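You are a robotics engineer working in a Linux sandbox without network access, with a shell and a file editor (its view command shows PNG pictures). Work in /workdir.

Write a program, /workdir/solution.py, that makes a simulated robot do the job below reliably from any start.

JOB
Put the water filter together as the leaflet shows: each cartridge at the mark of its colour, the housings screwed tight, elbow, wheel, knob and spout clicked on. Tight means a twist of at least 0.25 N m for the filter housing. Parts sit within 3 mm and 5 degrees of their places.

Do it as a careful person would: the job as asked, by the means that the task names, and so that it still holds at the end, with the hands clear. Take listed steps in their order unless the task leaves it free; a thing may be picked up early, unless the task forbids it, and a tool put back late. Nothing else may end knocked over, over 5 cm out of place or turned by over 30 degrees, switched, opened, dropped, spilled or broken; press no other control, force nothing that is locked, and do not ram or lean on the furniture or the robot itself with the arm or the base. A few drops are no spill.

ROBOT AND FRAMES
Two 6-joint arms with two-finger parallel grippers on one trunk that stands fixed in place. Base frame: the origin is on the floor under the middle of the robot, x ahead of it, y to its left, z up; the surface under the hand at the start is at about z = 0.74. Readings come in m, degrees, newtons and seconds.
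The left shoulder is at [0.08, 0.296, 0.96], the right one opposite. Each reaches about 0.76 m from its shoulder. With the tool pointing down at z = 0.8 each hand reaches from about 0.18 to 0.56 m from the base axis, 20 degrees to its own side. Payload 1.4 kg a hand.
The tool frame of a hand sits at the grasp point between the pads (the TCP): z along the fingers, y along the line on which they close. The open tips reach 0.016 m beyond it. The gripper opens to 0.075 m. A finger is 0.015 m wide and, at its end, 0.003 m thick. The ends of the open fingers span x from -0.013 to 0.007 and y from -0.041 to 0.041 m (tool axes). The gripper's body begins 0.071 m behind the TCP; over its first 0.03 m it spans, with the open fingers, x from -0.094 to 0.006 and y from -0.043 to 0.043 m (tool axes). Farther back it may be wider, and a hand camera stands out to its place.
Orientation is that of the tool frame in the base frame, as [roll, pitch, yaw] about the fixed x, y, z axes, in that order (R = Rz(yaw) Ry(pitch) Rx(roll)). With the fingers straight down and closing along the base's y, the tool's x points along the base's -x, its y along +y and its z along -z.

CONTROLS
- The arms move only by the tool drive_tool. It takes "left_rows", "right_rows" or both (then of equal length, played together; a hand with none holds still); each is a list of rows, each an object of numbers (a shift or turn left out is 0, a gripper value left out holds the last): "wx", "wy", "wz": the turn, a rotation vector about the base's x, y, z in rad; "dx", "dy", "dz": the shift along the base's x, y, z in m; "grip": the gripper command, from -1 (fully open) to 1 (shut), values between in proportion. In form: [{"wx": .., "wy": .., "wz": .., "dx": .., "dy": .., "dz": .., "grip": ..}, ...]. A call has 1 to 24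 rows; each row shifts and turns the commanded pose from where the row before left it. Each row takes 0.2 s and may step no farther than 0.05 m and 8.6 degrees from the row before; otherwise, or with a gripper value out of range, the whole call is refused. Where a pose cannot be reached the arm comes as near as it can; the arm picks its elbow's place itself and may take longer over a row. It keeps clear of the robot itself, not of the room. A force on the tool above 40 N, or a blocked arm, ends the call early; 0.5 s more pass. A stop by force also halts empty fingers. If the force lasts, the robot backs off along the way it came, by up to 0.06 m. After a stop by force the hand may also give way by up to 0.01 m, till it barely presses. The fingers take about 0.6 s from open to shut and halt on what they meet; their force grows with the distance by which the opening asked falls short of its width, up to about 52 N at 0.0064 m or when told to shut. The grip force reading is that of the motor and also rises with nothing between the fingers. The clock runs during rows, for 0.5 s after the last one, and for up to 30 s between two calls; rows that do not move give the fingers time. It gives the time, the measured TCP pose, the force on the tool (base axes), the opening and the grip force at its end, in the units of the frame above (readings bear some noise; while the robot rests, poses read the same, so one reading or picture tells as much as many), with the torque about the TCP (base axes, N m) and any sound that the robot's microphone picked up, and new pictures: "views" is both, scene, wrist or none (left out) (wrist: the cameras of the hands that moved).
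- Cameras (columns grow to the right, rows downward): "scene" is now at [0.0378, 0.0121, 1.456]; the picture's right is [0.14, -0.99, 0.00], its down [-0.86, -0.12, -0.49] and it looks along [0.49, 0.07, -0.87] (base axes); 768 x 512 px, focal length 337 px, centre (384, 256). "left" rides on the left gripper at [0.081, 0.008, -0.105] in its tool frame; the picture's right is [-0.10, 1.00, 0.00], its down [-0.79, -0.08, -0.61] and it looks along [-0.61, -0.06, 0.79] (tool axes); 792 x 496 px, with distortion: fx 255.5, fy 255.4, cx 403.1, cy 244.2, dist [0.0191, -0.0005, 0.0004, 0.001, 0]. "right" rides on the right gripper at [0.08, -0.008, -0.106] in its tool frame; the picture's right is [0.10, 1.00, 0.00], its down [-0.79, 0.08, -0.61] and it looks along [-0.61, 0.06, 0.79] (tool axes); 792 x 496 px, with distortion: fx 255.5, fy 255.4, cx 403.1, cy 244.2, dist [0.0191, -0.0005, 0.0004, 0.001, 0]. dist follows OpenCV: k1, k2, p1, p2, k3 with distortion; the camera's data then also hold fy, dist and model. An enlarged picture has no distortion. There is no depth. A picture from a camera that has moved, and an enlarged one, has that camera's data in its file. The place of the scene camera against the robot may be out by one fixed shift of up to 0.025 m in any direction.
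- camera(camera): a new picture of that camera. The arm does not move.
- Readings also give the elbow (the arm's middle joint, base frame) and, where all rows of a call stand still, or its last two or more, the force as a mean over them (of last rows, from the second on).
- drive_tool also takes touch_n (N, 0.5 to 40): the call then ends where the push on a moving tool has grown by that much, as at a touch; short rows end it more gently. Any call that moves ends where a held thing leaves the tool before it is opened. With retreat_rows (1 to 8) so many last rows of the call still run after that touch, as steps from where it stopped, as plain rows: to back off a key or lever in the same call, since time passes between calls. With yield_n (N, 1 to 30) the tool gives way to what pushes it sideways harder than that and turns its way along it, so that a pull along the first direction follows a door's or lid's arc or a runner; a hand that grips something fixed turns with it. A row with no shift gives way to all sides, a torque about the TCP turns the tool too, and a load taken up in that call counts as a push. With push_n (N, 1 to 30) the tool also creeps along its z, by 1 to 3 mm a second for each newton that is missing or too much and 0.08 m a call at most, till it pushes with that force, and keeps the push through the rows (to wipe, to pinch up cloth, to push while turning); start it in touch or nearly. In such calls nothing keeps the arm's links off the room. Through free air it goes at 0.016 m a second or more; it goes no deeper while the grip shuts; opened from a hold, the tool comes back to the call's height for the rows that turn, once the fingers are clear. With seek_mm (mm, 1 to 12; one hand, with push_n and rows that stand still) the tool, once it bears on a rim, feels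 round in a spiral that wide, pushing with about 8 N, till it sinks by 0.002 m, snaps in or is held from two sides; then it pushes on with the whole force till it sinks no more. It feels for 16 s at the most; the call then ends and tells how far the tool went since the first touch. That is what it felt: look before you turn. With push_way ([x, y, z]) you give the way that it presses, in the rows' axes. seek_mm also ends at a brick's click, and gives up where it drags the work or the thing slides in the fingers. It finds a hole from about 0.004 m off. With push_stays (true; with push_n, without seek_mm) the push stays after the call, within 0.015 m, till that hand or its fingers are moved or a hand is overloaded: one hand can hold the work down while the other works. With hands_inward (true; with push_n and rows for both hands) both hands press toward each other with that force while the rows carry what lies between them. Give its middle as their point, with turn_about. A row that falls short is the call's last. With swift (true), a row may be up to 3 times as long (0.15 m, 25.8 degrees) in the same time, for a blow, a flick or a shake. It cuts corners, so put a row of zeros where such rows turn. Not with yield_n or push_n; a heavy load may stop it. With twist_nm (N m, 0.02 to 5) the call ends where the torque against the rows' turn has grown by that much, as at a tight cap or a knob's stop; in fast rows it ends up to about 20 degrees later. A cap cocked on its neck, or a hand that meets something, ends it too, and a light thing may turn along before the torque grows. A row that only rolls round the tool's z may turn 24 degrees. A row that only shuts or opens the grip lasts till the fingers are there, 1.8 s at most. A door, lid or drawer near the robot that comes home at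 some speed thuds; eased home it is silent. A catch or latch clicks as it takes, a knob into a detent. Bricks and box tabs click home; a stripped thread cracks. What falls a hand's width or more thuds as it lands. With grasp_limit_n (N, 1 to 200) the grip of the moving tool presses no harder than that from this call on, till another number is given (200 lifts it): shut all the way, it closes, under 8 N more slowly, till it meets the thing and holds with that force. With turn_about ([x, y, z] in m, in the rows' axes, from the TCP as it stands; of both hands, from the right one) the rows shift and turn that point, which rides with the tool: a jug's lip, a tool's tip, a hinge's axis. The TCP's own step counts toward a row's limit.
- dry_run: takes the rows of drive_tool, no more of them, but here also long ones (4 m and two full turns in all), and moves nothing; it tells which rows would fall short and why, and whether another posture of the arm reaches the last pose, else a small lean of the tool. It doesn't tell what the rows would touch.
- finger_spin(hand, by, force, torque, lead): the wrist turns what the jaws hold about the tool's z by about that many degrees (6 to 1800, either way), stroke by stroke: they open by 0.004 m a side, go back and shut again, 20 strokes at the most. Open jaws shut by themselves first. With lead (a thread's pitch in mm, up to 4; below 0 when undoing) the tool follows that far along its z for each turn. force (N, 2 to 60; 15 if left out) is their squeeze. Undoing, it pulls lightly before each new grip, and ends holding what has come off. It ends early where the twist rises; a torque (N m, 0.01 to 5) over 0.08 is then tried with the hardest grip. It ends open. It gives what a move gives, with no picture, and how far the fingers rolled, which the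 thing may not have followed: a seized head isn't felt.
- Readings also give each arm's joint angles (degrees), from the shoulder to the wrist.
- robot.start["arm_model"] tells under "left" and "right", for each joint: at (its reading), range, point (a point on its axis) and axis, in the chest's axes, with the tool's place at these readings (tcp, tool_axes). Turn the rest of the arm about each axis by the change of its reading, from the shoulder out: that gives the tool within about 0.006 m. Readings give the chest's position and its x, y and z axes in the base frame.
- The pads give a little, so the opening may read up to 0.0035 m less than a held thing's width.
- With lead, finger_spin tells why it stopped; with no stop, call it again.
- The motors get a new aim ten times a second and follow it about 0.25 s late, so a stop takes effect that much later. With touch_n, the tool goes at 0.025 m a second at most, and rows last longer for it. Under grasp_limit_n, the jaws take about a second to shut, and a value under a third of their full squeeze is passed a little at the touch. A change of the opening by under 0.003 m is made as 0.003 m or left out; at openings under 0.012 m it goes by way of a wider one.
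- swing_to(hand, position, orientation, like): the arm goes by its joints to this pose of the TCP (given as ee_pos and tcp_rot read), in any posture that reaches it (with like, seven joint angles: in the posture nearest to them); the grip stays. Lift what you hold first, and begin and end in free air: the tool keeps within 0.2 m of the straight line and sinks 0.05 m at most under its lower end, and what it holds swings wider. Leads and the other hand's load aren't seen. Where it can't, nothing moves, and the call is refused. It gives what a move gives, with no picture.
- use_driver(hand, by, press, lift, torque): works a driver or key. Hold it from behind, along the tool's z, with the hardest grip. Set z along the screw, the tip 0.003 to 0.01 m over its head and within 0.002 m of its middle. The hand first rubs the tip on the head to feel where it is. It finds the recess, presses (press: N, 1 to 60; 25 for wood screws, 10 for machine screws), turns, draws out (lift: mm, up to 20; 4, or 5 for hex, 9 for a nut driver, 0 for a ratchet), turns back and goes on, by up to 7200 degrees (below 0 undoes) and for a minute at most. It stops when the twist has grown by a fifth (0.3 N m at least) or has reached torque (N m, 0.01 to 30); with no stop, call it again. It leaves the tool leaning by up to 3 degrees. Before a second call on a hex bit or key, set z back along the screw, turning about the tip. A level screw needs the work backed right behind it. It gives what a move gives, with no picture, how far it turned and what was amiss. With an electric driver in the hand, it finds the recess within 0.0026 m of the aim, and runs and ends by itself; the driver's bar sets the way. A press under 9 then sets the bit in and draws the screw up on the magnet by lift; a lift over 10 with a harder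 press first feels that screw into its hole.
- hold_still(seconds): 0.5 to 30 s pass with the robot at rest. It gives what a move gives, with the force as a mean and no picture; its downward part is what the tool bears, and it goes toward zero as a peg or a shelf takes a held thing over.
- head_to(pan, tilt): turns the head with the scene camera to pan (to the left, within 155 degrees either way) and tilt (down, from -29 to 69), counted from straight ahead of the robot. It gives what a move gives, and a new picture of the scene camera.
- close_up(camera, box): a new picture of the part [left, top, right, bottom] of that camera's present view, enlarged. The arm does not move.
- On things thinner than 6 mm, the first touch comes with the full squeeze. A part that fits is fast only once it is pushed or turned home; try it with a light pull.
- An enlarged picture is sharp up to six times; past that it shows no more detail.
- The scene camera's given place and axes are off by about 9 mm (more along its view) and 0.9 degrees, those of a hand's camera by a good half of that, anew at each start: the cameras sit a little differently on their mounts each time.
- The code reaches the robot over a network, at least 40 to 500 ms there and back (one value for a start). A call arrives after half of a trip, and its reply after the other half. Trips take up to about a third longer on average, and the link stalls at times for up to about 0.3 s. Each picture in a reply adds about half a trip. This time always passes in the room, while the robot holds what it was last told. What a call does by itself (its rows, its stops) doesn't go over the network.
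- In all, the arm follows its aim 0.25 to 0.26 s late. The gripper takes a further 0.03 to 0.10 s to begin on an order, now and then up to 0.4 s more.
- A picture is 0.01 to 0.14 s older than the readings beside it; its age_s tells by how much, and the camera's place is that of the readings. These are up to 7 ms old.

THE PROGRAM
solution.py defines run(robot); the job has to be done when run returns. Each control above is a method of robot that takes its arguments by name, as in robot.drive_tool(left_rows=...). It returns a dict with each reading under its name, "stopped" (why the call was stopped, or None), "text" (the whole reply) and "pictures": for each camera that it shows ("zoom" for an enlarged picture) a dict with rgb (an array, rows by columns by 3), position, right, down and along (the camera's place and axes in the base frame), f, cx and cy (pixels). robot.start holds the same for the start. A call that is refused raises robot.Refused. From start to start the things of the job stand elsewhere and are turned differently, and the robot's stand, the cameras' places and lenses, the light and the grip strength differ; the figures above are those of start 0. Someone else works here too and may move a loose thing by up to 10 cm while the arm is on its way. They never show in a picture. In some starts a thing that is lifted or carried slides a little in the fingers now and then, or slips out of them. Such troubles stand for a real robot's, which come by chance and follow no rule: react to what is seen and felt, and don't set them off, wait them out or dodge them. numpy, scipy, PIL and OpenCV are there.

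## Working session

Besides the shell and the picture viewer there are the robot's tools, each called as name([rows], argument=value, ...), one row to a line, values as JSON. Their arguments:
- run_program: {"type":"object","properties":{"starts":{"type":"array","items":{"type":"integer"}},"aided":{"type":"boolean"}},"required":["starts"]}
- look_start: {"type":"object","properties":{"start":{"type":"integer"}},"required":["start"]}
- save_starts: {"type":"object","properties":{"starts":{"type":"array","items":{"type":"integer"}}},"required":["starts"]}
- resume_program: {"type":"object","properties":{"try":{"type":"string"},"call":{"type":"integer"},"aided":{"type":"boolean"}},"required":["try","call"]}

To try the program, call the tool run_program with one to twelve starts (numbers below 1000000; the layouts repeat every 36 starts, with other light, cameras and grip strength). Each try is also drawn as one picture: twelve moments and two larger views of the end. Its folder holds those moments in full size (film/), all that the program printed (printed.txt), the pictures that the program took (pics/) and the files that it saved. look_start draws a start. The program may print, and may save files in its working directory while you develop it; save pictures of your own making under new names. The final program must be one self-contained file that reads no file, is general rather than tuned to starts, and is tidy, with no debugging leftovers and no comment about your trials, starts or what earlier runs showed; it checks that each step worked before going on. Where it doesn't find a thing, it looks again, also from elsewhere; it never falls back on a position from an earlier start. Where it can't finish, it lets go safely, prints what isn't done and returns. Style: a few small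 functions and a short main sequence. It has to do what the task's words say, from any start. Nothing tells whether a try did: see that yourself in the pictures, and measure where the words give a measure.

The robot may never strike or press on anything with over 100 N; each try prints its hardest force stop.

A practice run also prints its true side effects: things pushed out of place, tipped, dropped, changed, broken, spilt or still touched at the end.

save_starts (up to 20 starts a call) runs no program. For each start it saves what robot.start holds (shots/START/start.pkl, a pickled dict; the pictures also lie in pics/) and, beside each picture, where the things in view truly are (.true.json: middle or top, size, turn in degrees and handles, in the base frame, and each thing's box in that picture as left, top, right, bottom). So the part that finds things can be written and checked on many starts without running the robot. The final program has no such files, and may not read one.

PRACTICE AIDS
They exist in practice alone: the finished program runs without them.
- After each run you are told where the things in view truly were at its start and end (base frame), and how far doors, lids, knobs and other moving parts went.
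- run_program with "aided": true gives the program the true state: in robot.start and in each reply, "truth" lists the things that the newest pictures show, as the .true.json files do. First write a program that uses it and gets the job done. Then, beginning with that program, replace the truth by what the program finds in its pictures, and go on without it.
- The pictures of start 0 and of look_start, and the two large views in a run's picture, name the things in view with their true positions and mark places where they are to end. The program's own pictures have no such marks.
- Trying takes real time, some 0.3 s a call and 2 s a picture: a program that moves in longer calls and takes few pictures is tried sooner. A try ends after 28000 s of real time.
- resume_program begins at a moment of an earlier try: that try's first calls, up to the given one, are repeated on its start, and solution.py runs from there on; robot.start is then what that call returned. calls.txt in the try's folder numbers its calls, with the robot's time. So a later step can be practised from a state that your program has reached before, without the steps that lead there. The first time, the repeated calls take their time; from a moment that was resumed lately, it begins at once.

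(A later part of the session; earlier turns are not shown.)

```bash
cd /workdir && cat tmp/lg.sh && for s in 449 437 435 453 433; do echo "=========== $s"; W=190 tmp/lg.sh 038_start$s | grep -v "  fit" | grep -E "ASKEW|twist|LOOSE|STRAIGHT|END|STEP|SETBACK|!!" | cut -c1-175; done
```

```text
#!/bin/bash
grep -v "fit \(find\|sight\)" /workdir/runs/$1/log.txt | cut -c1-${W:-200}
=========== 449
[83 133s] === STEP 9 elbow
[207 318s]   !! drive_tool None {'heard': 'snap'}
[223 344s] ASKEW True -6.502884852708906 TRUE {'elbow': (-7.0, 0), 'spout': (107.0, 4)}
[223 344s] twist grip left h3 l62 [ 7.25  0.   25.  ]
[233 368s] twist 0.0 0.14 off [-1.54  0.42 -0.51] tilt [ 0.16  0.03 -7.43] F [-1.9  0.3  1.6] M [-0.03  0.05  0.13] w 32.2
[234 369s] twist 1.5 -0.16 off [-0.89 -0.07 -0.75] tilt [ 0.07  0.1  -7.15] F [-3.8  1.1  2.4] M [-0.07 -0.04 -0.18] w 32.2
[235 370s] twist 3.0 -0.46 off [ 0.37 -0.54 -0.35] tilt [-0.1   0.29 -6.58] F [-3.3  2.   1.6] M [-0.09 -0.2  -0.47] w 32.2
[236 371s] twist 4.5 -0.67 off [ 0.45 -0.7  -0.73] tilt [-0.05  0.57 -5.66] F [-3.9  2.8  3.3] M [-0.19 -0.08 -0.68] w 32.2
[237 372s] twist 6.0 -0.90 off [ 0.51 -0.66 -0.66] tilt [-0.17  0.55 -5.15] F [-0.8  3.5  1.2] M [-0.16 -0.06 -0.88] w 32.2
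[238 373s]   !! drive_tool None {'heard': 'pop'}
[238 373s] twist 7.5 -0.06 off [-1.03  0.28 -0.66] tilt [ 0.15 -0.26 -0.86] F [-5.1  0.9  3.2] M [ 0.    0.   -0.08] w 32.2
[239 373s] LOOSE False TRUE {'elbow': (-2.0, 1), 'spout': (107.0, 4)}
[241 374s] STRAIGHT False -0.416152596325066 TRUE {'elbow': (-2.0, 1), 'spout': (107.0, 4)}
[242 377s]   !! drive_tool None {'heard': 'snap'}
[249 391s] END True TRUE {'elbow': (-2.0, 0), 'spout': (107.0, 4)}
[249 391s] === STEP 12 spout
[410 709s]   !! drive_tool None {'heard': 'snap'}
[428 745s] ASKEW True -9.199594885608851 TRUE {'elbow': (-1.0, 0), 'spout': (-9.0, 0)}
[428 745s] twist grip right h61 l72 [ 0.  0. 88.]
[440 772s] twist 0.0 0.03 off [-1.67 -0.11 -0.9 ] tilt [ -0.13  -0.46 -12.95] F [-3.  -3.1  2.9] M [ 0.14 -0.16  0.03] w 7.9
[441 774s]   !! drive_tool None {'heard': 'pop'}
[441 774s] twist 1.5 0.02 off [-2.17 -0.13 -0.63] tilt [ -0.31  -0.42 -11.97] F [-3.  -1.   2.1] M [-0.03  0.04  0.03] w 7.9
[442 774s] LOOSE False TRUE {'elbow': (-1.0, 0), 'spout': (-9.0, 0)}
[443 778s]   !! drive_tool None {'heard': 'snap'}
[444 778s] STRAIGHT True 0.24983018533603235 TRUE {'elbow': (-1.0, 0), 'spout': (3.0, 0)}
[449 791s] END True TRUE {'elbow': (-1.0, 0), 'spout': (3.0, 0)}
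=========== 437
[85 124s] === STEP 9 elbow
[205 272s]   !! drive_tool None {'heard': 'snap'}
[222 302s] ASKEW True 6.702850973651572 TRUE {'elbow': (6.0, 0), 'spout': (39.0, 4)}
[222 302s] twist grip left h-69 l45 [ 2.  0. 24.]
[232 324s] twist 0.0 -0.04 off [ 2.2  -1.19  0.05] tilt [ 0.07 -0.28  6.23] F [-2.8  0.4  2.6] M [-0.04  0.03 -0.06] w 17.9
[233 325s] twist 1.5 0.58 off [ 0.19  0.14 -0.1 ] tilt [-0.29 -0.13  5.8 ] F [-8.1 -0.5  3.3] M [ 0.08 -0.4   0.53] w 17.9
[234 326s] twist 3.0 0.56 off [ 0.49 -0.09  0.03] tilt [-0.3   0.17  4.83] F [-4.9 -1.4  1.7] M [ 0.13 -0.3   0.53] w 17.9
[235 327s]   !! drive_tool None {'heard': 'pop'}
[235 327s] twist 4.5 0.07 off [0.97 0.19 0.18] tilt [ 0.08 -0.1   2.35] F [-3.3 -0.5  2. ] M [-0.01  0.02  0.05] w 17.9
[236 327s] LOOSE False TRUE {'elbow': (4.0, 0), 'spout': (39.0, 4)}
[237 329s]   !! drive_tool None {'heard': 'snap'}
[238 329s] STRAIGHT True 0.940639680615325 TRUE {'elbow': (4.0, 0), 'spout': (39.0, 4)}
[243 342s] END True TRUE {'elbow': (4.0, 0), 'spout': (39.0, 4)}
[243 342s] === STEP 12 spout
[367 563s] SETBACK Setback('the right arm cannot reach there') ['persist', 'mount', 'plug', 'take_again', 'glide']
[619 1074s] SETBACK Setback('the spout does not turn') ['persist', 'mount', 'plug', 'take_again', 'swivel']
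[728 1291s]   !! drive_tool None {'heard': 'snap'}
[746 1327s] ASKEW True 6.657671508825853 TRUE {'elbow': (5.0, 0), 'spout': (7.0, 0)}
[746 1327s] twist grip right h76 l78 [ 0.  0. 88.]
[756 1354s] twist 0.0 -0.09 off [ 0.84 -1.21 -0.1 ] tilt [-0.63 -1.08  6.15] F [ 0.3 -1.3  1. ] M [-0.18 -0.14 -0.09] w 8.0
[757 1355s] twist 1.5 -0.01 off [ 0.4  -0.65  0.13] tilt [-0.28 -0.88  5.54] F [ 0.8 -1.2  2. ] M [-0.22 -0.11 -0.01] w 8.0
[758 1356s] twist 3.0 0.09 off [-0.23 -0.15  0.32] tilt [-0.08 -0.65  4.2 ] F [ 1.3 -0.6  0.5] M [-0.04 -0.07  0.09] w 8.0
[759 1357s] twist 4.5 0.10 off [ 0.04 -0.2   0.41] tilt [ 0.   -0.81  2.38] F [ 1.3 -0.9  1.1] M [-0.03 -0.01  0.1 ] w 8.0
[760 1358s] twist 6.0 0.14 off [-0.6  -0.06  0.64] tilt [ 0.1  -0.65  0.95] F [ 6.2 -1.7  0.5] M [ 0.18 -0.04  0.12] w 8.0
[761 1359s] twist 7.5 0.02 off [-0.07 -0.26  0.65] tilt [ 0.02 -0.77 -0.36] F [ 3.  -1.2  0.7] M [ 0.17 -0.01  0.01] w 8.0
[762 1360s] twist 9.0 0.12 off [-0.01 -0.5   0.43] tilt [ 0.   -0.79 -1.98] F [ 2.1 -1.2  1.7] M [-0.04  0.05  0.11] w 8.0
[763 1361s] twist 10.5 0.05 off [-0.23 -0.39  0.23] tilt [ 0.02 -0.6  -3.1 ] F [ 1.  -1.3  2.3] M [-0.16  0.01  0.05] w 8.0
[764 1362s]   !! drive_tool None {'heard': 'pop'}
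[764 1362s] twist 12.0 0.03 off [-0.24 -0.44  0.71] tilt [-0.13 -0.51 -5.13] F [ 1.3 -0.4  0.3] M [ 0.08 -0.02  0.03] w 8.0
[765 1362s] LOOSE False TRUE {'elbow': (5.0, 0), 'spout': (7.0, 0)}
[767 1364s] STRAIGHT False -0.1275476377529208 TRUE {'elbow': (5.0, 0), 'spout': (12.0, 0)}
[768 1366s]   !! drive_tool None {'heard': 'snap'}
[771 1370s]   !! drive_tool None {'heard': 'pop'}
[772 1373s]   !! drive_tool None {'heard': 'snap'}
[775 1382s] END True TRUE {'elbow': (5.0, 0), 'spout': (8.0, 0)}
=========== 435
[82 145s] === STEP 9 elbow
[198 323s]   !! drive_tool None {'heard': 'snap'}
[214 349s] ASKEW False -7.000000000000001 TRUE {'elbow': (-7.0, 0), 'spout': (115.0, 4)}
[214 349s] twist grip left h-7 l30 [ 7.25  0.   25.  ]
[225 375s] twist 0.0 0.12 off [-0.12  0.19 -0.44] tilt [-1.48 -0.37 -6.82] F [-4.5 -0.2  2.2] M [0.13 0.08 0.08] w 32.2
[226 376s] twist 1.5 -0.13 off [-0.43  0.49 -0.25] tilt [-1.38 -0.37 -6.42] F [-0.5 -0.6  3.2] M [ 0.09  0.14 -0.14] w 32.2
[227 377s] twist 3.0 -0.41 off [ 0.19  0.23 -0.18] tilt [-1.39 -0.27 -6.17] F [-0.8  0.9  1.8] M [-0.01  0.13 -0.41] w 32.2
[228 378s] twist 4.5 -0.69 off [ 0.94  0.16 -0.02] tilt [-1.49 -0.09 -5.67] F [2.1 0.3 1.9] M [-0.11 -0.07 -0.67] w 32.2
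[229 379s]   !! drive_tool None {'heard': 'pop'}
[229 379s] twist 6.0 -0.02 off [ 0.16  0.69 -0.32] tilt [-1.4  -0.24 -3.97] F [-2.   0.  -0.2] M [-0.06  0.   -0.04] w 32.2
[230 379s] LOOSE False TRUE {'elbow': (-4.0, 1), 'spout': (115.0, 4)}
[232 381s] STRAIGHT False -0.33558451826770147 TRUE {'elbow': (-2.0, 1), 'spout': (115.0, 4)}
[233 383s]   !! drive_tool None {'heard': 'snap'}
[240 398s] END True TRUE {'elbow': (-2.0, 0), 'spout': (115.0, 4)}
[240 398s] === STEP 12 spout
[399 761s]   !! drive_tool None {'heard': 'snap'}
[416 800s] ASKEW True -7.927242930146681 TRUE {'elbow': (-2.0, 0), 'spout': (-7.0, 0)}
[416 800s] twist grip right h-103 l-30 [ 0.  0. 54.]
[427 826s] twist 0.0 0.09 off [-2.05  0.31 -0.79] tilt [ 0.2  -0.05 -6.16] F [-3.8  1.5  0.5] M [ 0.12 -0.04  0.08] w 16.8
[428 827s] twist 1.5 -0.27 off [-1.03  0.   -0.29] tilt [-0.33 -0.16 -5.35] F [-1.8  1.2  0. ] M [ 0.02 -0.17 -0.27] w 16.8
[429 828s]   !! drive_tool None {'heard': 'pop'}
[429 828s] twist 3.0 0.02 off [-0.76  0.04 -0.35] tilt [ 0.35 -0.25 -3.43] F [-1.4 -0.6  0.9] M [-0.02 -0.01  0.02] w 16.8
[430 828s] LOOSE False TRUE {'elbow': (-2.0, 0), 'spout': (-5.0, 1)}
[432 830s] STRAIGHT False -0.22738956176329464 TRUE {'elbow': (-2.0, 0), 'spout': (-2.0, 1)}
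[439 839s]   !! drive_tool None {'heard': 'snap'}
[446 853s] END True TRUE {'elbow': (-2.0, 0), 'spout': (-2.0, 0)}
=========== 453
[82 111s] === STEP 9 elbow
[187 241s]   !! drive_tool None {'heard': 'snap'}
[203 264s] ASKEW False 7.0 TRUE {'elbow': (8.0, 0), 'spout': (77.0, 4)}
[203 264s] twist grip left h4 l15 [ 7.25  0.   25.  ]
[214 282s] twist 0.0 -0.01 off [-0.62 -0.53 -0.47] tilt [-0.76  0.32  7.06] F [3.3 0.7 1.9] M [-0.04 -0.04  0.01] w 32.5
[215 283s] twist 1.5 0.21 off [ 0.65 -0.62 -0.37] tilt [-0.85  0.21  6.63] F [-1.9  0.  -1. ] M [-0.05 -0.16  0.2 ] w 32.5
[216 284s] twist 3.0 0.43 off [ 0.83 -0.61 -0.58] tilt [-1.04  0.09  6.41] F [-3.3  0.   0.4] M [-0.06 -0.24  0.41] w 32.5
[217 284s] twist 4.5 0.56 off [ 1.64 -0.85 -1.07] tilt [-0.95  0.11  6.01] F [-7.   0.3  0. ] M [-0.09 -0.06  0.51] w 32.5
[218 285s] twist 6.0 0.71 off [ 0.71 -0.77 -0.39] tilt [-0.83 -0.17  5.44] F [ 1.8 -1.4  0.1] M [ 0.03 -0.06  0.72] w 32.5
[219 286s]   !! drive_tool None {'heard': 'pop'}
[219 286s] twist 7.5 0.07 off [ 0.86 -1.23 -0.57] tilt [-0.89  0.14  1.01] F [-2.  -1.4  1.1] M [0.04 0.01 0.05] w 32.5
[220 286s] LOOSE False TRUE {'elbow': (3.0, 0), 'spout': (77.0, 4)}
[222 287s] STRAIGHT False 0.18381179463727418 TRUE {'elbow': (2.0, 1), 'spout': (77.0, 4)}
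[227 291s]   !! drive_tool None {'heard': 'snap'}
[233 302s] END True TRUE {'elbow': (2.0, 0), 'spout': (77.0, 4)}
[233 302s] === STEP 12 spout
[370 551s]   !! drive_tool None {'heard': 'snap'}
[389 587s] ASKEW True 8.15055962032979 TRUE {'elbow': (2.0, 0), 'spout': (9.0, 0)}
[389 587s] twist grip right h75 l72 [ 0.  0. 88.]
[399 610s] twist 0.0 -0.13 off [-2.38 -0.14 -0.74] tilt [ 0.41 -0.07  8.13] F [-3.1  0.   1.8] M [ 0.29 -0.02 -0.12] w 8.0
[400 611s] twist 1.5 0.10 off [-2.82  0.1  -0.48] tilt [0.42 0.27 7.04] F [ 1.9 -0.3  0.5] M [-0.17  0.15  0.09] w 8.0
[401 612s] twist 3.0 0.16 off [-3.06  0.33 -0.61] tilt [0.51 0.26 5.38] F [ 1.5 -0.6  1.5] M [-0.12  0.13  0.15] w 8.0
[402 612s] twist 4.5 0.18 off [-3.11  0.3  -0.96] tilt [0.44 0.21 4.18] F [ 0.6 -1.5  2.8] M [-0.09  0.11  0.18] w 8.0
[403 613s] twist 6.0 0.16 off [-3.03  0.39 -0.56] tilt [0.42 0.13 2.59] F [ 1.2 -0.4  1.8] M [-0.08  0.12  0.16] w 8.0
[404 614s] twist 7.5 0.12 off [-2.83  0.5  -0.5 ] tilt [0.43 0.17 1.4 ] F [ 1.1 -0.5  1.2] M [-0.12  0.08  0.12] w 8.0
[405 615s] twist 9.0 0.07 off [-2.59  0.48 -0.9 ] tilt [ 0.4  -0.   -0.28] F [-1.8 -1.6  1.8] M [-0.03  0.05  0.07] w 8.0
[406 615s] twist 10.5 0.13 off [-2.78  0.7  -0.66] tilt [ 0.41  0.03 -1.67] F [1.9 0.7 1. ] M [ 0.02 -0.08  0.13] w 8.0
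[407 616s] twist 12.0 0.16 off [-2.52  0.84 -1.14] tilt [ 0.46  0.04 -3.35] F [1.6 0.9 3. ] M [-0.24  0.18  0.16] w 8.0
[408 617s] twist 13.5 0.17 off [-2.88  1.02 -0.4 ] tilt [ 0.51  0.06 -4.74] F [2.1 0.2 0.9] M [-0.06  0.15  0.16] w 8.0
[409 618s] twist 15.0 0.27 off [-3.36  1.18 -0.26] tilt [ 0.51  0.29 -6.35] F [3.1 0.6 0.2] M [0.11 0.17 0.26] w 8.0
[410 618s] LOOSE True TRUE {'elbow': (2.0, 0), 'spout': (9.0, 0)}
[412 620s] STRAIGHT True -1.0837624245780022 TRUE {'elbow': (2.0, 0), 'spout': (10.0, 0)}
[413 621s]   !! drive_tool None {'heard': 'pop'}
[414 623s]   !! drive_tool None {'heard': 'snap'}
[417 632s] END True TRUE {'elbow': (2.0, 0), 'spout': (8.0, 0)}
=========== 433
[82 124s] === STEP 9 elbow
[201 284s]   !! drive_tool None {'heard': 'snap'}
[217 312s] ASKEW True -6.596331232412903 TRUE {'elbow': (-7.0, 0), 'spout': (-90.0, 4)}
[217 312s] twist grip right h2 l45 [ 7.25  0.   25.  ]
[228 336s] twist 0.0 -0.03 off [-0.96  0.78  0.04] tilt [ 0.72 -0.06 -7.46] F [-3.3 -1.   1.8] M [-0.02 -0.09 -0.01] w 32.0
[229 337s] twist 1.5 -0.27 off [-1.49  0.5   0.33] tilt [ 0.72 -0.05 -7.26] F [-0.9 -0.3  2.1] M [-0.04 -0.11 -0.26] w 32.0
[230 338s] twist 3.0 -0.62 off [-1.7   0.38  0.04] tilt [ 0.63 -0.19 -6.72] F [-3.   0.7  3.1] M [-0.21  0.05 -0.59] w 32.0
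[231 339s] twist 4.5 -0.76 off [-1.95  0.03  0.54] tilt [ 0.36 -0.25 -5.76] F [3.9 5.  2.8] M [-0.38  0.32 -0.77] w 32.0
[232 340s]   !! drive_tool None {'heard': 'pop'}
[232 340s] twist 6.0 -0.09 off [-1.67 -0.45  0.1 ] tilt [ 0.55 -0.02 -2.1 ] F [-3.1 -0.7  4.6] M [ 0.01  0.04 -0.07] w 32.2
[233 340s] LOOSE False TRUE {'elbow': (-4.0, 0), 'spout': (-90.0, 4)}
[234 342s]   !! drive_tool None {'heard': 'snap'}
[235 342s] STRAIGHT True -0.9312607977201917 TRUE {'elbow': (-2.0, 0), 'spout': (-90.0, 4)}
[240 354s] END True TRUE {'elbow': (-3.0, 0), 'spout': (-90.0, 4)}
[240 354s] === STEP 12 spout
[345 554s]   !! drive_tool None {'heard': 'snap'}
[362 584s] ASKEW True -10.140599377436907 TRUE {'elbow': (-3.0, 0), 'spout': (-9.0, 0)}
[362 584s] twist grip left h8 l60 [ 0.  0. 54.]
[370 606s] twist 0.0 0.01 off [ 1.1  -0.55  0.25] tilt [-0.62 -0.01 -9.05] F [ 0.4 -1.   0.8] M [ 0.03 -0.05  0.01] w 16.7
[371 606s] twist 1.5 -0.36 off [-0.9   0.37  0.06] tilt [-0.52 -0.04 -8.95] F [-2.8  1.6  1.9] M [-0.16 -0.05 -0.35] w 16.7
[372 607s] twist 3.0 -0.56 off [-1.3   0.8  -0.22] tilt [-0.23 -0.09 -7.96] F [-0.6  2.2  2.9] M [-0.37  0.14 -0.55] w 16.7
[373 608s] twist 4.5 -0.31 off [-1.27  0.33 -0.14] tilt [-0.64  0.06 -5.81] F [-2.1  1.7  2. ] M [-0.22  0.22 -0.3 ] w 16.7
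[374 609s]   !! drive_tool None {'heard': 'pop'}
[374 609s] twist 6.0 -0.12 off [-0.85  0.71 -0.01] tilt [-0.25 -0.   -4.31] F [-1.2  1.2  0. ] M [-0.06 -0.05 -0.12] w 16.7
[375 609s] LOOSE False TRUE {'elbow': (-3.0, 0), 'spout': (-7.0, 0)}
[376 611s]   !! drive_tool None {'heard': 'snap'}
[377 611s] STRAIGHT True -1.7720347458678927 TRUE {'elbow': (-3.0, 0), 'spout': (-6.0, 0)}
[381 621s] END True TRUE {'elbow': (-3.0, 0), 'spout': (-6.0, 0)}
```

```bash
cd /workdir && W=190 tmp/lg.sh 038_start438 | grep -v "  fit" | head -40;  W=190 tmp/lg.sh 038_start438 | grep  "find elbow"
```

```text
[2 9s] gone [] [] ['base', 'leaflet', 'seal rest', 'spout block', 'ring', 'ring', 'ring', 'housing', 'housing', 'housing', 'white cartridge', 'black cartridge', 'green cartridge', 'wheel', '
[85 111s] === STEP 9 elbow
[101 111s] SETBACK Setback('the elbow is out of reach') ['persist', 'mount', 'plug', 'fetch', 'take', 'take']
[120 111s] SETBACK Setback('the elbow is out of reach') ['persist', 'mount', 'plug', 'fetch', 'take', 'take']
[139 111s] SETBACK Setback('the elbow is out of reach') ['persist', 'mount', 'plug', 'fetch', 'take', 'take']
[158 111s] SETBACK Setback('the elbow is out of reach') ['persist', 'mount', 'plug', 'fetch', 'take', 'take']
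[177 111s] SETBACK Setback('the elbow is out of reach') ['persist', 'mount', 'plug', 'fetch', 'take', 'take']
[196 111s] SETBACK Setback('the elbow is out of reach') ['persist', 'mount', 'plug', 'fetch', 'take', 'take']
[215 111s] SETBACK Setback('the elbow is out of reach') ['persist', 'mount', 'plug', 'fetch', 'take', 'take']
[218 111s] === STEP 12 spout
[234 111s] take spout right h-44 l57 [ 0.  0. 54.]
[242 214s] gripped spout 16.7 err [-0.92  1.12  0.27]
[245 218s] bring True h43 l61 [0.56 0.17 0.78]
[262 251s] match_turn best -2.0 [(0.45, 31, -0.4, 1.2), (0.81, 42, -1.4, 0.81), (0.75, 170, -1.4, 0.59), (0.35, 49, -2.0, 0.88)] TRUE {'elbow': (77.0, 90), 'spout': (3.0, 1)}
[263 259s] trued TRUE {'elbow': (77.0, 90), 'spout': (4.0, 1)}
[264 260s]    down 36 [ 2.1   0.95 39.38] [1.2 0.7 0.4]
[265 261s]    down 33 [ 1.91  0.23 37.  ] [ 1.2  1.8 -0.6]
[266 262s]    down 30 [ 0.67 -0.55 31.73] [ 4.5  3.2 -0.6]
[267 262s]    down 27 [ 0.05 -0.12 30.04] [ 4.   2.9 -1. ]
[268 263s]    down 24 [ 0.15 -0.13 27.44] [-0.9 -1.1  0.2]
[269 264s]    down 21 [ 0.09 -0.72 23.86] [1.2 0.2 0.2]
[270 265s]    down 18 [ 0.15  0.08 22.45] [ 0.9  0.3 -0.7]
[271 265s]    down 15 [ 2.11 -0.78 21.07] [-4.  -4.7  0.5]
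[272 266s]    down 12 [ 0.89  2.22 17.53] [-4.3 -5.4 -0.1]
[273 267s]    down 9 [ 1.6   1.82 15.24] [0.  0.7 0.7]
[274 268s]    down 6 [ 1.53  1.84 12.04] [-0.9 -0.4 -0.2]
[275 269s]    down 3 [1.41 2.29 9.65] [ 1.4  0.4 -0.2]
[276 269s]    down 0 [1.64 2.2  5.15] [ 1.2 -0.8  0.8]
[277 270s]    down -3 [1.73 2.04 3.66] [2.2 1.  0.3]
[278 271s]    down -6 [1.74 2.43 1.56] [1.3 0.3 0.5]
[279 272s]    down -9 [2.44 2.64 1.07] [-3.1 -3.2  2.1]
[294 306s] match_turn best -2.0 [(0.73, 115, -2.3, 0.39), (0.74, 180, -1.4, 0.8), (0.92, 84, -1.7, 0.37), (0.92, 119, -1.8, 0.32)] TRUE {'elbow': (77.0, 90), 'spout': (5.0, 3)}
[294 306s] sight_spout -1.753610597633781 TRUE {'elbow': (77.0, 90), 'spout': (5.0, 3)}
[294 306s] press grip left h-14 l66 [ 0.  0. 54.]
[302 329s] gripped spout 16.7 err [ 0.08 -0.55 -0.81]
[305 329s] taken again -1.6060876628688359 TRUE {'elbow': (77.0, 90), 'spout': (6.0, 3)}
[317 353s] match_turn best 0.0 [(0.5, 54, -1.1, 0.99), (0.81, 148, -0.5, 0.76), (0.8, 106, 0.3, 0.52), (0.86, 56, 0.6, 0.41)] TRUE {'elbow': (77.0, 90), 'spout': (5.0, 3)}
[317 353s] sight_spout -1.364454236786934 TRUE {'elbow': (77.0, 90), 'spout': (5.0, 3)}
[318 363s] set straight -0.2796075508553468 TRUE {'elbow': (77.0, 90), 'spout': (6.0, 1)}
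[319 365s] press 7.0 off [ 0.19  1.22 -3.32] tilt [ 0.69  0.   -0.08] F [-0.8  0.   8.5] M [0.01 0.07 0.  ] w 16.7
```

```bash
cd /workdir && for s in 449 437 435 453 433; do echo "=========== $s"; W=230 tmp/lg.sh 038_start$s | awk '/STEP 9/,/STEP 12/' | grep -E "match_turn|ASKEW|look elbow|look_in_hand|hovers|lined|press 7|snap|relaxed" | tail -14| cut -c1-230; done
```

```text
=========== 449
[169 271s]   fit look elbow share 0.94 n 126 at [ 352.22 -195.26  740.64] step [ 1.4  -0.5   0.38] [ 0.25 -0.28  0.31] sd [0.09 0.91 0.63]
[171 274s]   fit look elbow share 0.92 n 132 at [ 351.95 -195.9   740.75] step [-0.23 -0.57  0.1 ] [0.02 0.1  0.55] sd [0.1  0.85 0.33]
[182 291s]   fit look_in_hand elbow share 0.95 n 120 at [615.76 177.21 819.77] step [-0.08 -0.16 -0.11] [-0.31  0.07 -0.34] sd [0.61 0.11 0.17]
[182 291s]   fit look_in_hand elbow share 0.96 n 120 at [615.75 177.19 819.76] step [-0.   -0.17 -0.12] [-0.34  0.17 -0.63] sd [0.8  0.12 0.21]
[201 312s] press 7.0 off [ 1.32 -1.65 -0.93] tilt [ 0.32 -0.42 -0.07] F [ 2.5 -0.1  6.8] M [-0.07  0.    0.  ] w 32.1
[207 318s]   !! drive_tool None {'heard': 'snap'}
[209 321s] relaxed off [2.24 0.02 0.54] tilt [ 1.3  -0.62 -0.18] F [ 3.2 -0.4 -0.6] M [0.18 0.24 0.  ] w 32.2
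[222 344s] match_turn best 0.0 [(0.91, 88, 0.2, 1.08), (0.98, 93, 0.5, 0.65), (0.9, 52, -0.0, 1.45), (0.93, 60, -0.1, 1.2)] TRUE {'elbow': (-7.0, 0), 'spout': (107.0, 4)}
[223 344s] ASKEW True -6.502884852708906 TRUE {'elbow': (-7.0, 0), 'spout': (107.0, 4)}
[227 359s]   fit look elbow share 0.99 n 131 at [618.33 179.92 774.94] step [-0.29 -1.   -0.06] [ 0.03  0.22 -0.49] sd [0.88 0.12 0.35]
[229 362s]   fit look elbow share 0.99 n 139 at [618.95 182.59 775.19] step [0.62 2.67 0.24] [ 0.02 -0.38 -0.54] sd [0.83 0.1  0.12]
[242 377s]   !! drive_tool None {'heard': 'snap'}
[242 377s] press 7.0 off [-0.66 -1.43 -2.68] tilt [-0.46  0.39 -0.59] F [ 0.8 -0.1  7.1] M [0.12 0.05 0.  ] w 32.2
[244 380s] relaxed off [-2.2   1.04 -0.06] tilt [ 0.59  0.51 -0.77] F [ 0.8 -0.6  1.5] M [0.05 0.24 0.23] w 32.2
=========== 437
[150 208s]   fit look_in_hand elbow share 0.79 n 73 at [386.15 460.39 766.79] step [-0.27  0.74 -1.98] [-7.64 -3.68  0.06] sd [0.16 0.27 1.8 ]
[165 223s]   fit look elbow share 0.88 n 102 at [387.56 463.8  740.73] step [-0.71  1.02  0.73] [0.12 0.08 0.54] sd [0.14 0.18 0.97]
[169 231s]   fit look elbow share 0.95 n 143 at [388.19 464.13 741.05] step [0.49 0.34 0.27] [ 0.12 -0.41 -0.39] sd [0.63 0.34 0.48]
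[171 234s]   fit look elbow share 0.95 n 151 at [387.67 465.21 741.  ] step [-0.53  1.05 -0.06] [ 0.03 -0.06  0.16] sd [0.58 0.31 0.23]
[181 249s]   fit look_in_hand elbow share 0.93 n 123 at [570.87 163.73 816.6 ] step [ 0.18 -0.66  0.66] [-0.12 -0.06  0.25] sd [0.24 0.52 0.14]
[181 249s]   fit look_in_hand elbow share 0.91 n 120 at [571.39 162.28 816.  ] step [ 0.78 -2.41  0.07] [0.55 0.14 0.38] sd [0.37 0.9  0.26]
[198 266s] press 7.0 off [-0.81 -0.08 -0.91] tilt [-0.11 -0.05 -0.17] F [-1.6  0.3  7.1] M [-0.07 -0.03 -0.01] w 17.9
[205 272s]   !! drive_tool None {'heard': 'snap'}
[207 275s] relaxed off [-0.89  0.86  0.25] tilt [ 0.09 -0.32 -0.24] F [ 1.9 -0.3 -0.1] M [-0.02  0.12  0.02] w 17.9
[221 302s] match_turn best 0.0 [(0.89, 84, 0.1, 0.96), (0.91, 91, -0.7, 0.64), (0.91, 79, -0.2, 1.14), (0.98, 66, -0.2, 1.13)] TRUE {'elbow': (6.0, 0), 'spout': (39.0, 4)}
[222 302s] ASKEW True 6.702850973651572 TRUE {'elbow': (6.0, 0), 'spout': (39.0, 4)}
[226 317s]   fit look elbow share 0.92 n 141 at [570.41 159.19 775.78] step [-0.55 -2.25  0.78] [-0.34 -0.26 -0.34] sd [0.27 0.68 0.46]
[228 319s]   fit look elbow share 0.95 n 152 at [570.62 159.53 775.67] step [ 0.21  0.35 -0.11] [ 0.04 -0.   -0.06] sd [0.24 0.57 0.24]
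[237 329s]   !! drive_tool None {'heard': 'snap'}
=========== 435
[163 276s]   fit look elbow share 0.94 n 118 at [270.85 254.31 740.14] step [ 0.19 -2.83  0.59] [ 0.26 -0.04 -2.43] sd [0.07 0.79 0.79]
[165 279s]   fit look elbow share 0.95 n 128 at [270.64 253.9  740.68] step [-0.18 -0.48  0.53] [ 0.15  0.09 -0.17] sd [0.1 0.7 0.5]
[175 295s]   fit look_in_hand elbow share 0.98 n 105 at [552.17 114.61 815.41] step [-0.39 -0.03 -0.01] [-0.26  0.02  0.16] sd [0.67 0.14 0.37]
[175 295s]   fit look_in_hand elbow share 0.98 n 110 at [551.63 114.71 816.04] step [-2.01  0.05  0.65] [-0.2  -2.46  0.14] sd [1.19 0.18 0.63]
[192 317s] press 7.0 off [ 0.63 -0.78 -0.59] tilt [ 0.07  0.27 -0.08] F [-2.   0.7  5.2] M [-0.04  0.    0.04] w 32.2
[198 323s]   !! drive_tool None {'heard': 'snap'}
[200 326s] relaxed off [0.36 0.66 0.58] tilt [ 0.12 -0.25  0.22] F [ 0.4 -0.1  0.2] M [-0.27  0.23 -0.05] w 32.2
[213 349s] match_turn best 0.0 [(0.95, 85, 0.1, 1.03), (0.93, 86, 0.1, 1.06), (0.92, 72, -0.1, 1.02), (0.94, 48, -0.1, 1.24)] TRUE {'elbow': (-7.0, 0), 'spout': (115.0, 4)}
[214 349s] ASKEW False -7.000000000000001 TRUE {'elbow': (-7.0, 0), 'spout': (115.0, 4)}
[218 364s]   fit look elbow share 0.97 n 120 at [551.76 111.79 775.19] step [ 0.11 -1.47  0.2 ] [0.07 1.15 0.09] sd [0.73 0.21 0.82]
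[220 367s]   fit look elbow share 0.99 n 126 at [552.41 114.13 775.15] step [ 0.65  2.33 -0.04] [-0.36  0.25  0.19] sd [0.62 0.19 0.55]
[233 383s]   !! drive_tool None {'heard': 'snap'}
[233 383s] press 7.0 off [-0.69  0.28 -1.87] tilt [-0.12 -0.38 -0.14] F [ 2.7 -1.9  9.6] M [0.21 0.32 0.05] w 32.2
[235 386s] relaxed off [-1.51  1.63 -0.59] tilt [-0.02 -0.3  -0.19] F [-4.8  0.6  1. ] M [ 0.3  -0.03  0.06] w 32.2
=========== 453
[173 219s]   fit look_in_hand elbow share 0.97 n 97 at [562.46 342.74 818.33] step [-0.42  0.01  0.25] [-0.5   0.33 -0.24] sd [0.61 0.12 0.5 ]
[173 219s]   fit look_in_hand elbow share 0.95 n 97 at [562.25 342.71 818.18] step [-0.05  0.13  0.05] [-0.85  1.77 -0.04] sd [1.26 0.19 1.  ]
[178 229s]    relaxed [-7.19 -0.41 14.06] [1.3 0.3 1.8]
[180 235s]    relaxed [0.4  0.48 0.83] [-7.3 -1.5 -0.5]
[181 236s] press 7.0 off [-1.01 -0.29 -0.47] tilt [-0.57  0.28  0.2 ] F [1.6 0.  7.8] M [-0.08  0.05  0.04] w 32.3
[187 241s]   !! drive_tool None {'heard': 'snap'}
[189 244s] relaxed off [0.96 0.25 0.32] tilt [-0.75  0.24  0.39] F [4.9 0.4 0.7] M [ 0.    0.12 -0.08] w 32.3
[202 264s] match_turn best 0.0 [(1.0, 89, -0.1, 1.09), (0.95, 94, -0.2, 1.3), (0.0, 0, 0.0, 1.5), (0.96, 55, -0.2, 1.18)] TRUE {'elbow': (8.0, 0), 'spout': (77.0, 4)}
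[203 264s] ASKEW False 7.0 TRUE {'elbow': (8.0, 0), 'spout': (77.0, 4)}
[206 274s]   fit look elbow share 0.95 n 106 at [562.9  343.01 774.82] step [ 0.27 -1.67 -0.18] [ 0.11 -0.09  0.49] sd [0.57 0.13 0.89]
[208 276s]   fit look elbow share 0.94 n 115 at [562.42 343.15 774.52] step [-0.49  0.14 -0.3 ] [ 0.1   0.83 -0.56] sd [0.54 0.15 0.66]
[223 288s] press 7.0 off [-1.14 -1.98 -1.43] tilt [0.17 0.34 0.24] F [4.1 0.7 7.9] M [-0.07  0.08 -0.01] w 32.5
[227 291s]   !! drive_tool None {'heard': 'snap'}
[229 294s] relaxed off [ 0.94 -0.55 -0.77] tilt [ 0.12 -0.15  0.41] F [-2.4 -0.4  0. ] M [-0.09  0.27  0.  ] w 32.5
=========== 433
[155 217s]   fit look elbow share 0.91 n 133 at [486.47 122.8  740.59] step [-0.21 -0.74  0.56] [ 0.21 -0.    0.63] sd [0.93 0.08 0.41]
[161 236s]   fit look elbow share 0.88 n 138 at [486.39 122.76 740.5 ] step [-0.27  0.06 -0.05] [-0.35  0.15 -1.83] sd [0.86 0.09 0.57]
[163 238s]   fit look elbow share 1.00 n 133 at [487.4  122.26 740.26] step [ 0.99 -0.56 -0.26] [ 0.2  -0.01 -0.14] sd [0.74 0.07 0.28]
[174 252s]   fit look_in_hand elbow share 0.96 n 107 at [591.97 -65.45 821.22] step [0.79 0.18 1.9 ] [ 0.29 -0.02  0.01] sd [0.64 0.11 0.15]
[174 252s]   fit look_in_hand elbow share 0.87 n 110 at [590.91 -65.61 820.99] step [1.75 0.22 1.62] [-0.17  4.44  0.25] sd [0.93 0.13 0.21]
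[192 275s]    relaxed [-1.22  1.01  1.71] [-1.3 -1.9  0.2]
[193 277s] press 7.0 off [ 0.69  2.5  -0.67] tilt [-0.15 -0.46  0.32] F [ 0.  -0.1  4.5] M [ 0.08 -0.01  0.02] w 32.2
[201 284s]   !! drive_tool None {'heard': 'snap'}
[203 287s] relaxed off [-0.56 -0.59  0.6 ] tilt [-1.96 -0.51  0.16] F [ 1.1  0.2 -1.6] M [-0.4   0.18 -0.23] w 32.2
[216 312s] match_turn best 0.0 [(1.0, 88, -0.2, 1.11), (0.95, 88, 0.4, 0.87), (0.93, 87, 0.0, 1.09), (0.98, 51, -0.1, 1.22)] TRUE {'elbow': (-7.0, 0), 'spout': (-90.0, 4)}
[217 312s] ASKEW True -6.596331232412903 TRUE {'elbow': (-7.0, 0), 'spout': (-90.0, 4)}
[221 327s]   fit look elbow share 0.99 n 136 at [589.89 -64.06 775.19] step [-1.18  0.08  0.19] [ 0.09  0.45 -1.02] sd [0.77 0.17 0.57]
[223 330s]   fit look elbow share 0.98 n 133 at [591.02 -66.15 775.75] step [ 1.13 -2.09  0.56] [-0.02  0.17  0.03] sd [0.72 0.13 0.28]
[234 342s]   !! drive_tool None {'heard': 'snap'}
```

```bash
cd /workdir && W=200 tmp/lg.sh 038_start437 | awk '/STEP 12/,/ASKEW/' | grep -v "  fit" | grep -v "down " | cut -c1-200
```

```text
[243 342s] === STEP 12 spout
[258 342s] take spout right h-30 l66 [ 0.  0. 88.]
[267 372s] gripped spout 8.0 err [-0.21  0.72  0.5 ]
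[270 376s] bring True h-3 l66 [ 0.66 -0.16  0.77]
[286 404s] match_turn best 0.0 [(0.89, 27, 0.9, 1.2), (0.6, 30, 1.1, 1.14), (0.93, 56, 0.1, 0.95), (0.73, 15, -0.4, 0.68)] TRUE {'elbow': (4.0, 0), 'spout': (63.0, 1)}
[287 411s] trued TRUE {'elbow': (4.0, 0), 'spout': (64.0, 0)}
[317 452s] match_turn best -6.0 [(0.63, 126, -5.5, 0.86), (0.81, 106, -5.8, 0.88), (0.86, 137, -5.7, 0.2), (0.77, 167, -6.2, 0.72)] TRUE {'elbow': (4.0, 0), 'spout': (61.0, 3)}
[317 452s] sight_spout 54.266032381674044 TRUE {'elbow': (4.0, 0), 'spout': (61.0, 3)}
[317 452s] swivel 54.266032381674044 right h16 l60 [ 80.   0. 119.] -56.26603238167405
[328 478s] gripped spout 8.399999999999999 err [-0.83 -2.03  0.36]
[343 510s] match_turn best 0.0 [(0.7, 135, 0.1, 0.34), (0.84, 148, -0.1, 0.51), (0.9, 156, 1.1, 0.57), (0.75, 166, 0.3, 0.24)] TRUE {'elbow': (4.0, 0), 'spout': (4.0, 3)}
[343 510s] sight_spout -1.790457517512785 TRUE {'elbow': (4.0, 0), 'spout': (4.0, 3)}
[343 510s] press grip right h70 l79 [ 0.  0. 88.]
[352 536s] gripped spout 8.0 err [ 0.47 -0.34  0.19]
[355 536s] taken again -2.610417050853628 TRUE {'elbow': (4.0, 0), 'spout': (1.0, 3)}
[367 563s] match_turn best -8.0 [(0.54, 109, -7.8, 0.86), (0.27, 56, -8.0, 1.49), (0.77, 87, -8.0, 1.28), (0.44, 138, -4.9, 0.4)] TRUE {'elbow': (4.0, 0), 'spout': (1.0, 3)}
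[367 563s] sight_spout -10.552402873759554 TRUE {'elbow': (4.0, 0), 'spout': (1.0, 3)}
[367 563s] SETBACK Setback('the right arm cannot reach there') ['persist', 'mount', 'plug', 'take_again', 'glide']
[389 579s] bring False h121 l-21 [ 0.55 -0.25  0.75]
[416 626s] take spout right h120 l-24 [ 0.  0. 54.]
[424 640s] gripped spout 16.7 err [-0.2  -0.58 -1.07]
[427 644s] bring True h7 l68 [ 0.66 -0.16  0.78]
[444 678s] match_turn best -2.0 [(0.82, 99, -1.7, 0.51), (0.78, 81, -2.0, 1.0), (0.67, 99, -1.6, 0.82), (0.85, 82, -1.5, 0.8)] TRUE {'elbow': (4.0, 0), 'spout': (-98.0, 0)}
[445 688s] trued TRUE {'elbow': (4.0, 0), 'spout': (-98.0, 1)}
[454 698s]    coaxed [-2.92 -1.09  8.13] [1.2 0.3 0. ]
[455 700s]    relaxed [-1.85  0.12  9.93] [ 3.6  1.3 -2.1]
[456 703s]    coaxed [-3.4  -0.96  3.32] [6.6 1.1 0.7]
[457 705s]    relaxed [-1.77 -1.55  5.05] [ 3.1  0.6 -1.2]
[458 709s]    coaxed [-3.12 -1.88 -0.41] [3.1 0.8 0.1]
[459 710s]    relaxed [-1.55 -2.25  1.6 ] [-0.7 -0.8  0. ]
[473 737s] match_turn best 12.0 [(0.88, 120, 12.5, 1.3), (0.88, 162, 11.2, 0.86), (0.9, 139, 13.0, 0.8), (0.87, 153, 11.0, 0.42)] TRUE {'elbow': (4.0, 0), 'spout': (-87.0, 3)}
[473 737s] sight_spout -93.75559264162065 TRUE {'elbow': (4.0, 0), 'spout': (-87.0, 3)}
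[473 737s] swivel 266.2444073583793 right h28 l75 [ 0.  0. 54.] -29.804934150931032
[481 764s] gripped spout 16.7 err [-1.6  -1.   -0.11]
[496 794s] match_turn best -4.0 [(0.75, 97, -4.0, 1.45), (0.87, 119, -2.8, 0.35), (0.8, 132, -4.2, 1.35), (0.89, 164, -3.8, 0.65)] TRUE {'elbow': (4.0, 0), 'spout': (-119.0, 3)}
[496 794s] sight_spout -126.83621766289728 TRUE {'elbow': (4.0, 0), 'spout': (-119.0, 3)}
[496 794s] swivel 233.1637823371027 right h30 l68 [ 0.  0. 54.] -29.395472792137834
[504 820s] gripped spout 16.7 err [-1.31 -0.78 -0.74]
[517 844s] match_turn best 6.0 [(0.75, 115, 5.1, 0.51), (0.87, 115, 5.0, 0.3), (0.85, 109, 5.2, 0.33), (0.91, 143, 6.0, 0.53)] TRUE {'elbow': (4.0, 0), 'spout': (-145.0, 3)}
[517 844s] sight_spout -151.09360219711013 TRUE {'elbow': (4.0, 0), 'spout': (-145.0, 3)}
[517 844s] swivel 208.90639780288987 right h20 l68 [ 0.  0. 54.] -14.060426520192658
[527 872s] gripped spout 16.7 err [-1.03 -0.31  0.5 ]
[540 894s] match_turn best -2.0 [(0.7, 128, -1.2, 0.46), (0.9, 114, -1.7, 0.33), (0.79, 110, -1.6, 0.32), (0.88, 136, -1.0, 0.4)] TRUE {'elbow': (4.0, 0), 'spout': (-160.0, 3)}
[540 894s] sight_spout -166.5384405539738 TRUE {'elbow': (4.0, 0), 'spout': (-160.0, 3)}
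[540 894s] swivel 193.4615594460262 right h30 l68 [ 0.  0. 54.] -27.92307992086089
[551 921s] gripped spout 16.7 err [0.46 0.2  0.21]
[565 948s] match_turn best -2.0 [(0.79, 70, -2.1, 0.68), (0.93, 117, -1.9, 0.29), (0.91, 122, -2.0, 0.26), (0.89, 123, -1.8, 0.33)] TRUE {'elbow': (4.0, 0), 'spout': (170.0, 3)}
[565 948s] sight_spout 163.54911706919307 TRUE {'elbow': (4.0, 0), 'spout': (170.0, 3)}
[565 948s] swivel 163.54911706919307 right h30 l68 [ 0.  0. 54.] -27.591519511532177
[573 971s] gripped spout 16.7 err [-1.66 -0.3   0.37]
[587 997s] match_turn best -6.0 [(0.83, 127, -4.1, 0.43), (0.8, 129, -5.9, 1.29), (0.78, 118, -4.2, 0.37), (0.82, 120, -4.1, 0.3)] TRUE {'elbow': (4.0, 0), 'spout': (138.0, 3)}
[587 997s] sight_spout 131.83290732258857 TRUE {'elbow': (4.0, 0), 'spout': (138.0, 3)}
[587 997s] swivel 131.83290732258857 right h28 l60 [ 0.  0. 54.] -29.74064607168635
[595 1021s] gripped spout 16.7 err [-0.75 -0.03 -0.12]
[608 1043s] match_turn best -2.0 [(0.83, 114, -1.5, 0.86), (0.87, 142, -1.7, 1.03), (0.88, 135, -0.9, 0.47), (0.82, 137, -0.5, 0.36)] TRUE {'elbow': (4.0, 0), 'spout': (108.0, 4)}
[608 1043s] sight_spout 101.20867883169954 TRUE {'elbow': (4.0, 0), 'spout': (108.0, 4)}
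[608 1043s] swivel 101.20867883169953 right h23 l68 [ 0.  0. 54.] -14.744096975957078
[616 1068s] gripped spout 16.7 err [-1.29 -0.16  0.08]
[619 1074s] SETBACK Setback('the spout does not turn') ['persist', 'mount', 'plug', 'take_again', 'swivel']
[639 1082s] shifted spout [-1.45 -4.45  0.13]
[651 1112s] match_turn best 0.0 [(0.84, 148, -0.5, 1.08), (0.75, 106, 0.4, 0.5), (0.84, 108, 0.3, 0.73), (0.78, 156, 0.1, 0.48)] TRUE {'elbow': (4.0, 0), 'spout': (92.0, 3)}
[651 1112s] sight_spout 85.26827265082747 TRUE {'elbow': (4.0, 0), 'spout': (92.0, 3)}
[651 1112s] swivel 85.26827265082747 right h2 l75 [ 80.   0. 119.] -58.17884843388498
[661 1138s] gripped spout 8.399999999999999 err [ 1.35 -3.   -0.28]
[676 1170s] match_turn best 4.0 [(0.71, 149, 4.0, 0.29), (0.88, 143, 4.4, 1.41), (0.85, 60, 4.0, 1.5), (0.87, 178, 4.2, 0.52)] TRUE {'elbow': (4.0, 0), 'spout': (37.0, 3)}
[676 1170s] sight_spout 31.231219945915882 TRUE {'elbow': (4.0, 0), 'spout': (37.0, 3)}
[676 1170s] swivel 31.231219945915875 right h38 l45 [ 80.   0. 119.] -33.231219945915875
[685 1194s] gripped spout 8.0 err [0.94 0.36 0.94]
[699 1219s] match_turn best -4.0 [(0.66, 126, -4.0, 0.37), (0.9, 135, -3.9, 0.49), (0.86, 146, -1.8, 0.34), (0.83, 167, -2.3, 0.25)] TRUE {'elbow': (4.0, 0), 'spout': (2.0, 3)}
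[699 1219s] sight_spout -5.06992944001709 TRUE {'elbow': (4.0, 0), 'spout': (2.0, 3)}
[699 1219s] press grip right h71 l79 [ 0.  0. 88.]
[707 1245s] gripped spout 8.0 err [ 0.24 -0.34  0.79]
[710 1245s] taken again -4.475110336098108 TRUE {'elbow': (4.0, 0), 'spout': (1.0, 3)}
[722 1273s] match_turn best 0.0 [(0.72, 123, -1.1, 0.69), (0.8, 125, -1.4, 0.28), (0.85, 84, 0.1, 1.43), (0.76, 139, -0.6, 0.24)] TRUE {'elbow': (4.0, 0), 'spout': (1.0, 3)}
[722 1273s] sight_spout -5.663332002829262 TRUE {'elbow': (4.0, 0), 'spout': (1.0, 3)}
[723 1286s] set straight -0.3869726418214007 TRUE {'elbow': (4.0, 0), 'spout': (6.0, 2)}
[724 1287s] press 7.0 off [ 2.97 -1.12 -2.96] tilt [-0.58 -0.29 -0.58] F [-2.4  0.3  6.4] M [0.08 0.01 0.01] w 8.0
[725 1288s] press 8.5 off [ 2.95 -1.17 -3.26] tilt [-0.78 -0.43 -0.37] F [ 1.3 -0.6  8.9] M [-0.01  0.04 -0.02] w 8.0
[726 1289s] press 10.0 off [ 3.06 -1.13 -3.43] tilt [-0.58 -0.28 -0.68] F [ 2.9 -0.9 10. ] M [-0.05  0.03 -0.02] w 8.0
[727 1290s] press 11.5 off [ 3.7  -1.42 -4.28] tilt [-0.76 -0.42 -0.68] F [-2.9 -0.1 11.7] M [-0.03  0.    0.01] w 8.0
[728 1291s]   !! drive_tool None {'heard': 'snap'}
[728 1291s] press 13.0 off [ 1.96 -1.39 -5.75] tilt [-0.63 -0.53 -0.25] F [-5.3 -0.9 12.3] M [ 0.01 -0.25 -0.1 ] w 8.0
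[730 1294s] relaxed off [-0.46  0.8  -1.87] tilt [0.51 0.31 0.62] F [-5.2  1.2  1.2] M [-0.14 -0.03  0.05] w 8.0
[745 1327s] match_turn best -2.0 [(0.75, 119, 0.7, 0.25), (0.75, 142, -1.6, 0.95), (0.84, 143, -0.8, 0.69), (0.8, 165, 0.2, 0.25)] TRUE {'elbow': (5.0, 0), 'spout': (7.0, 0)}
[746 1327s] ASKEW True 6.657671508825853 TRUE {'elbow': (5.0, 0), 'spout': (7.0, 0)}
```

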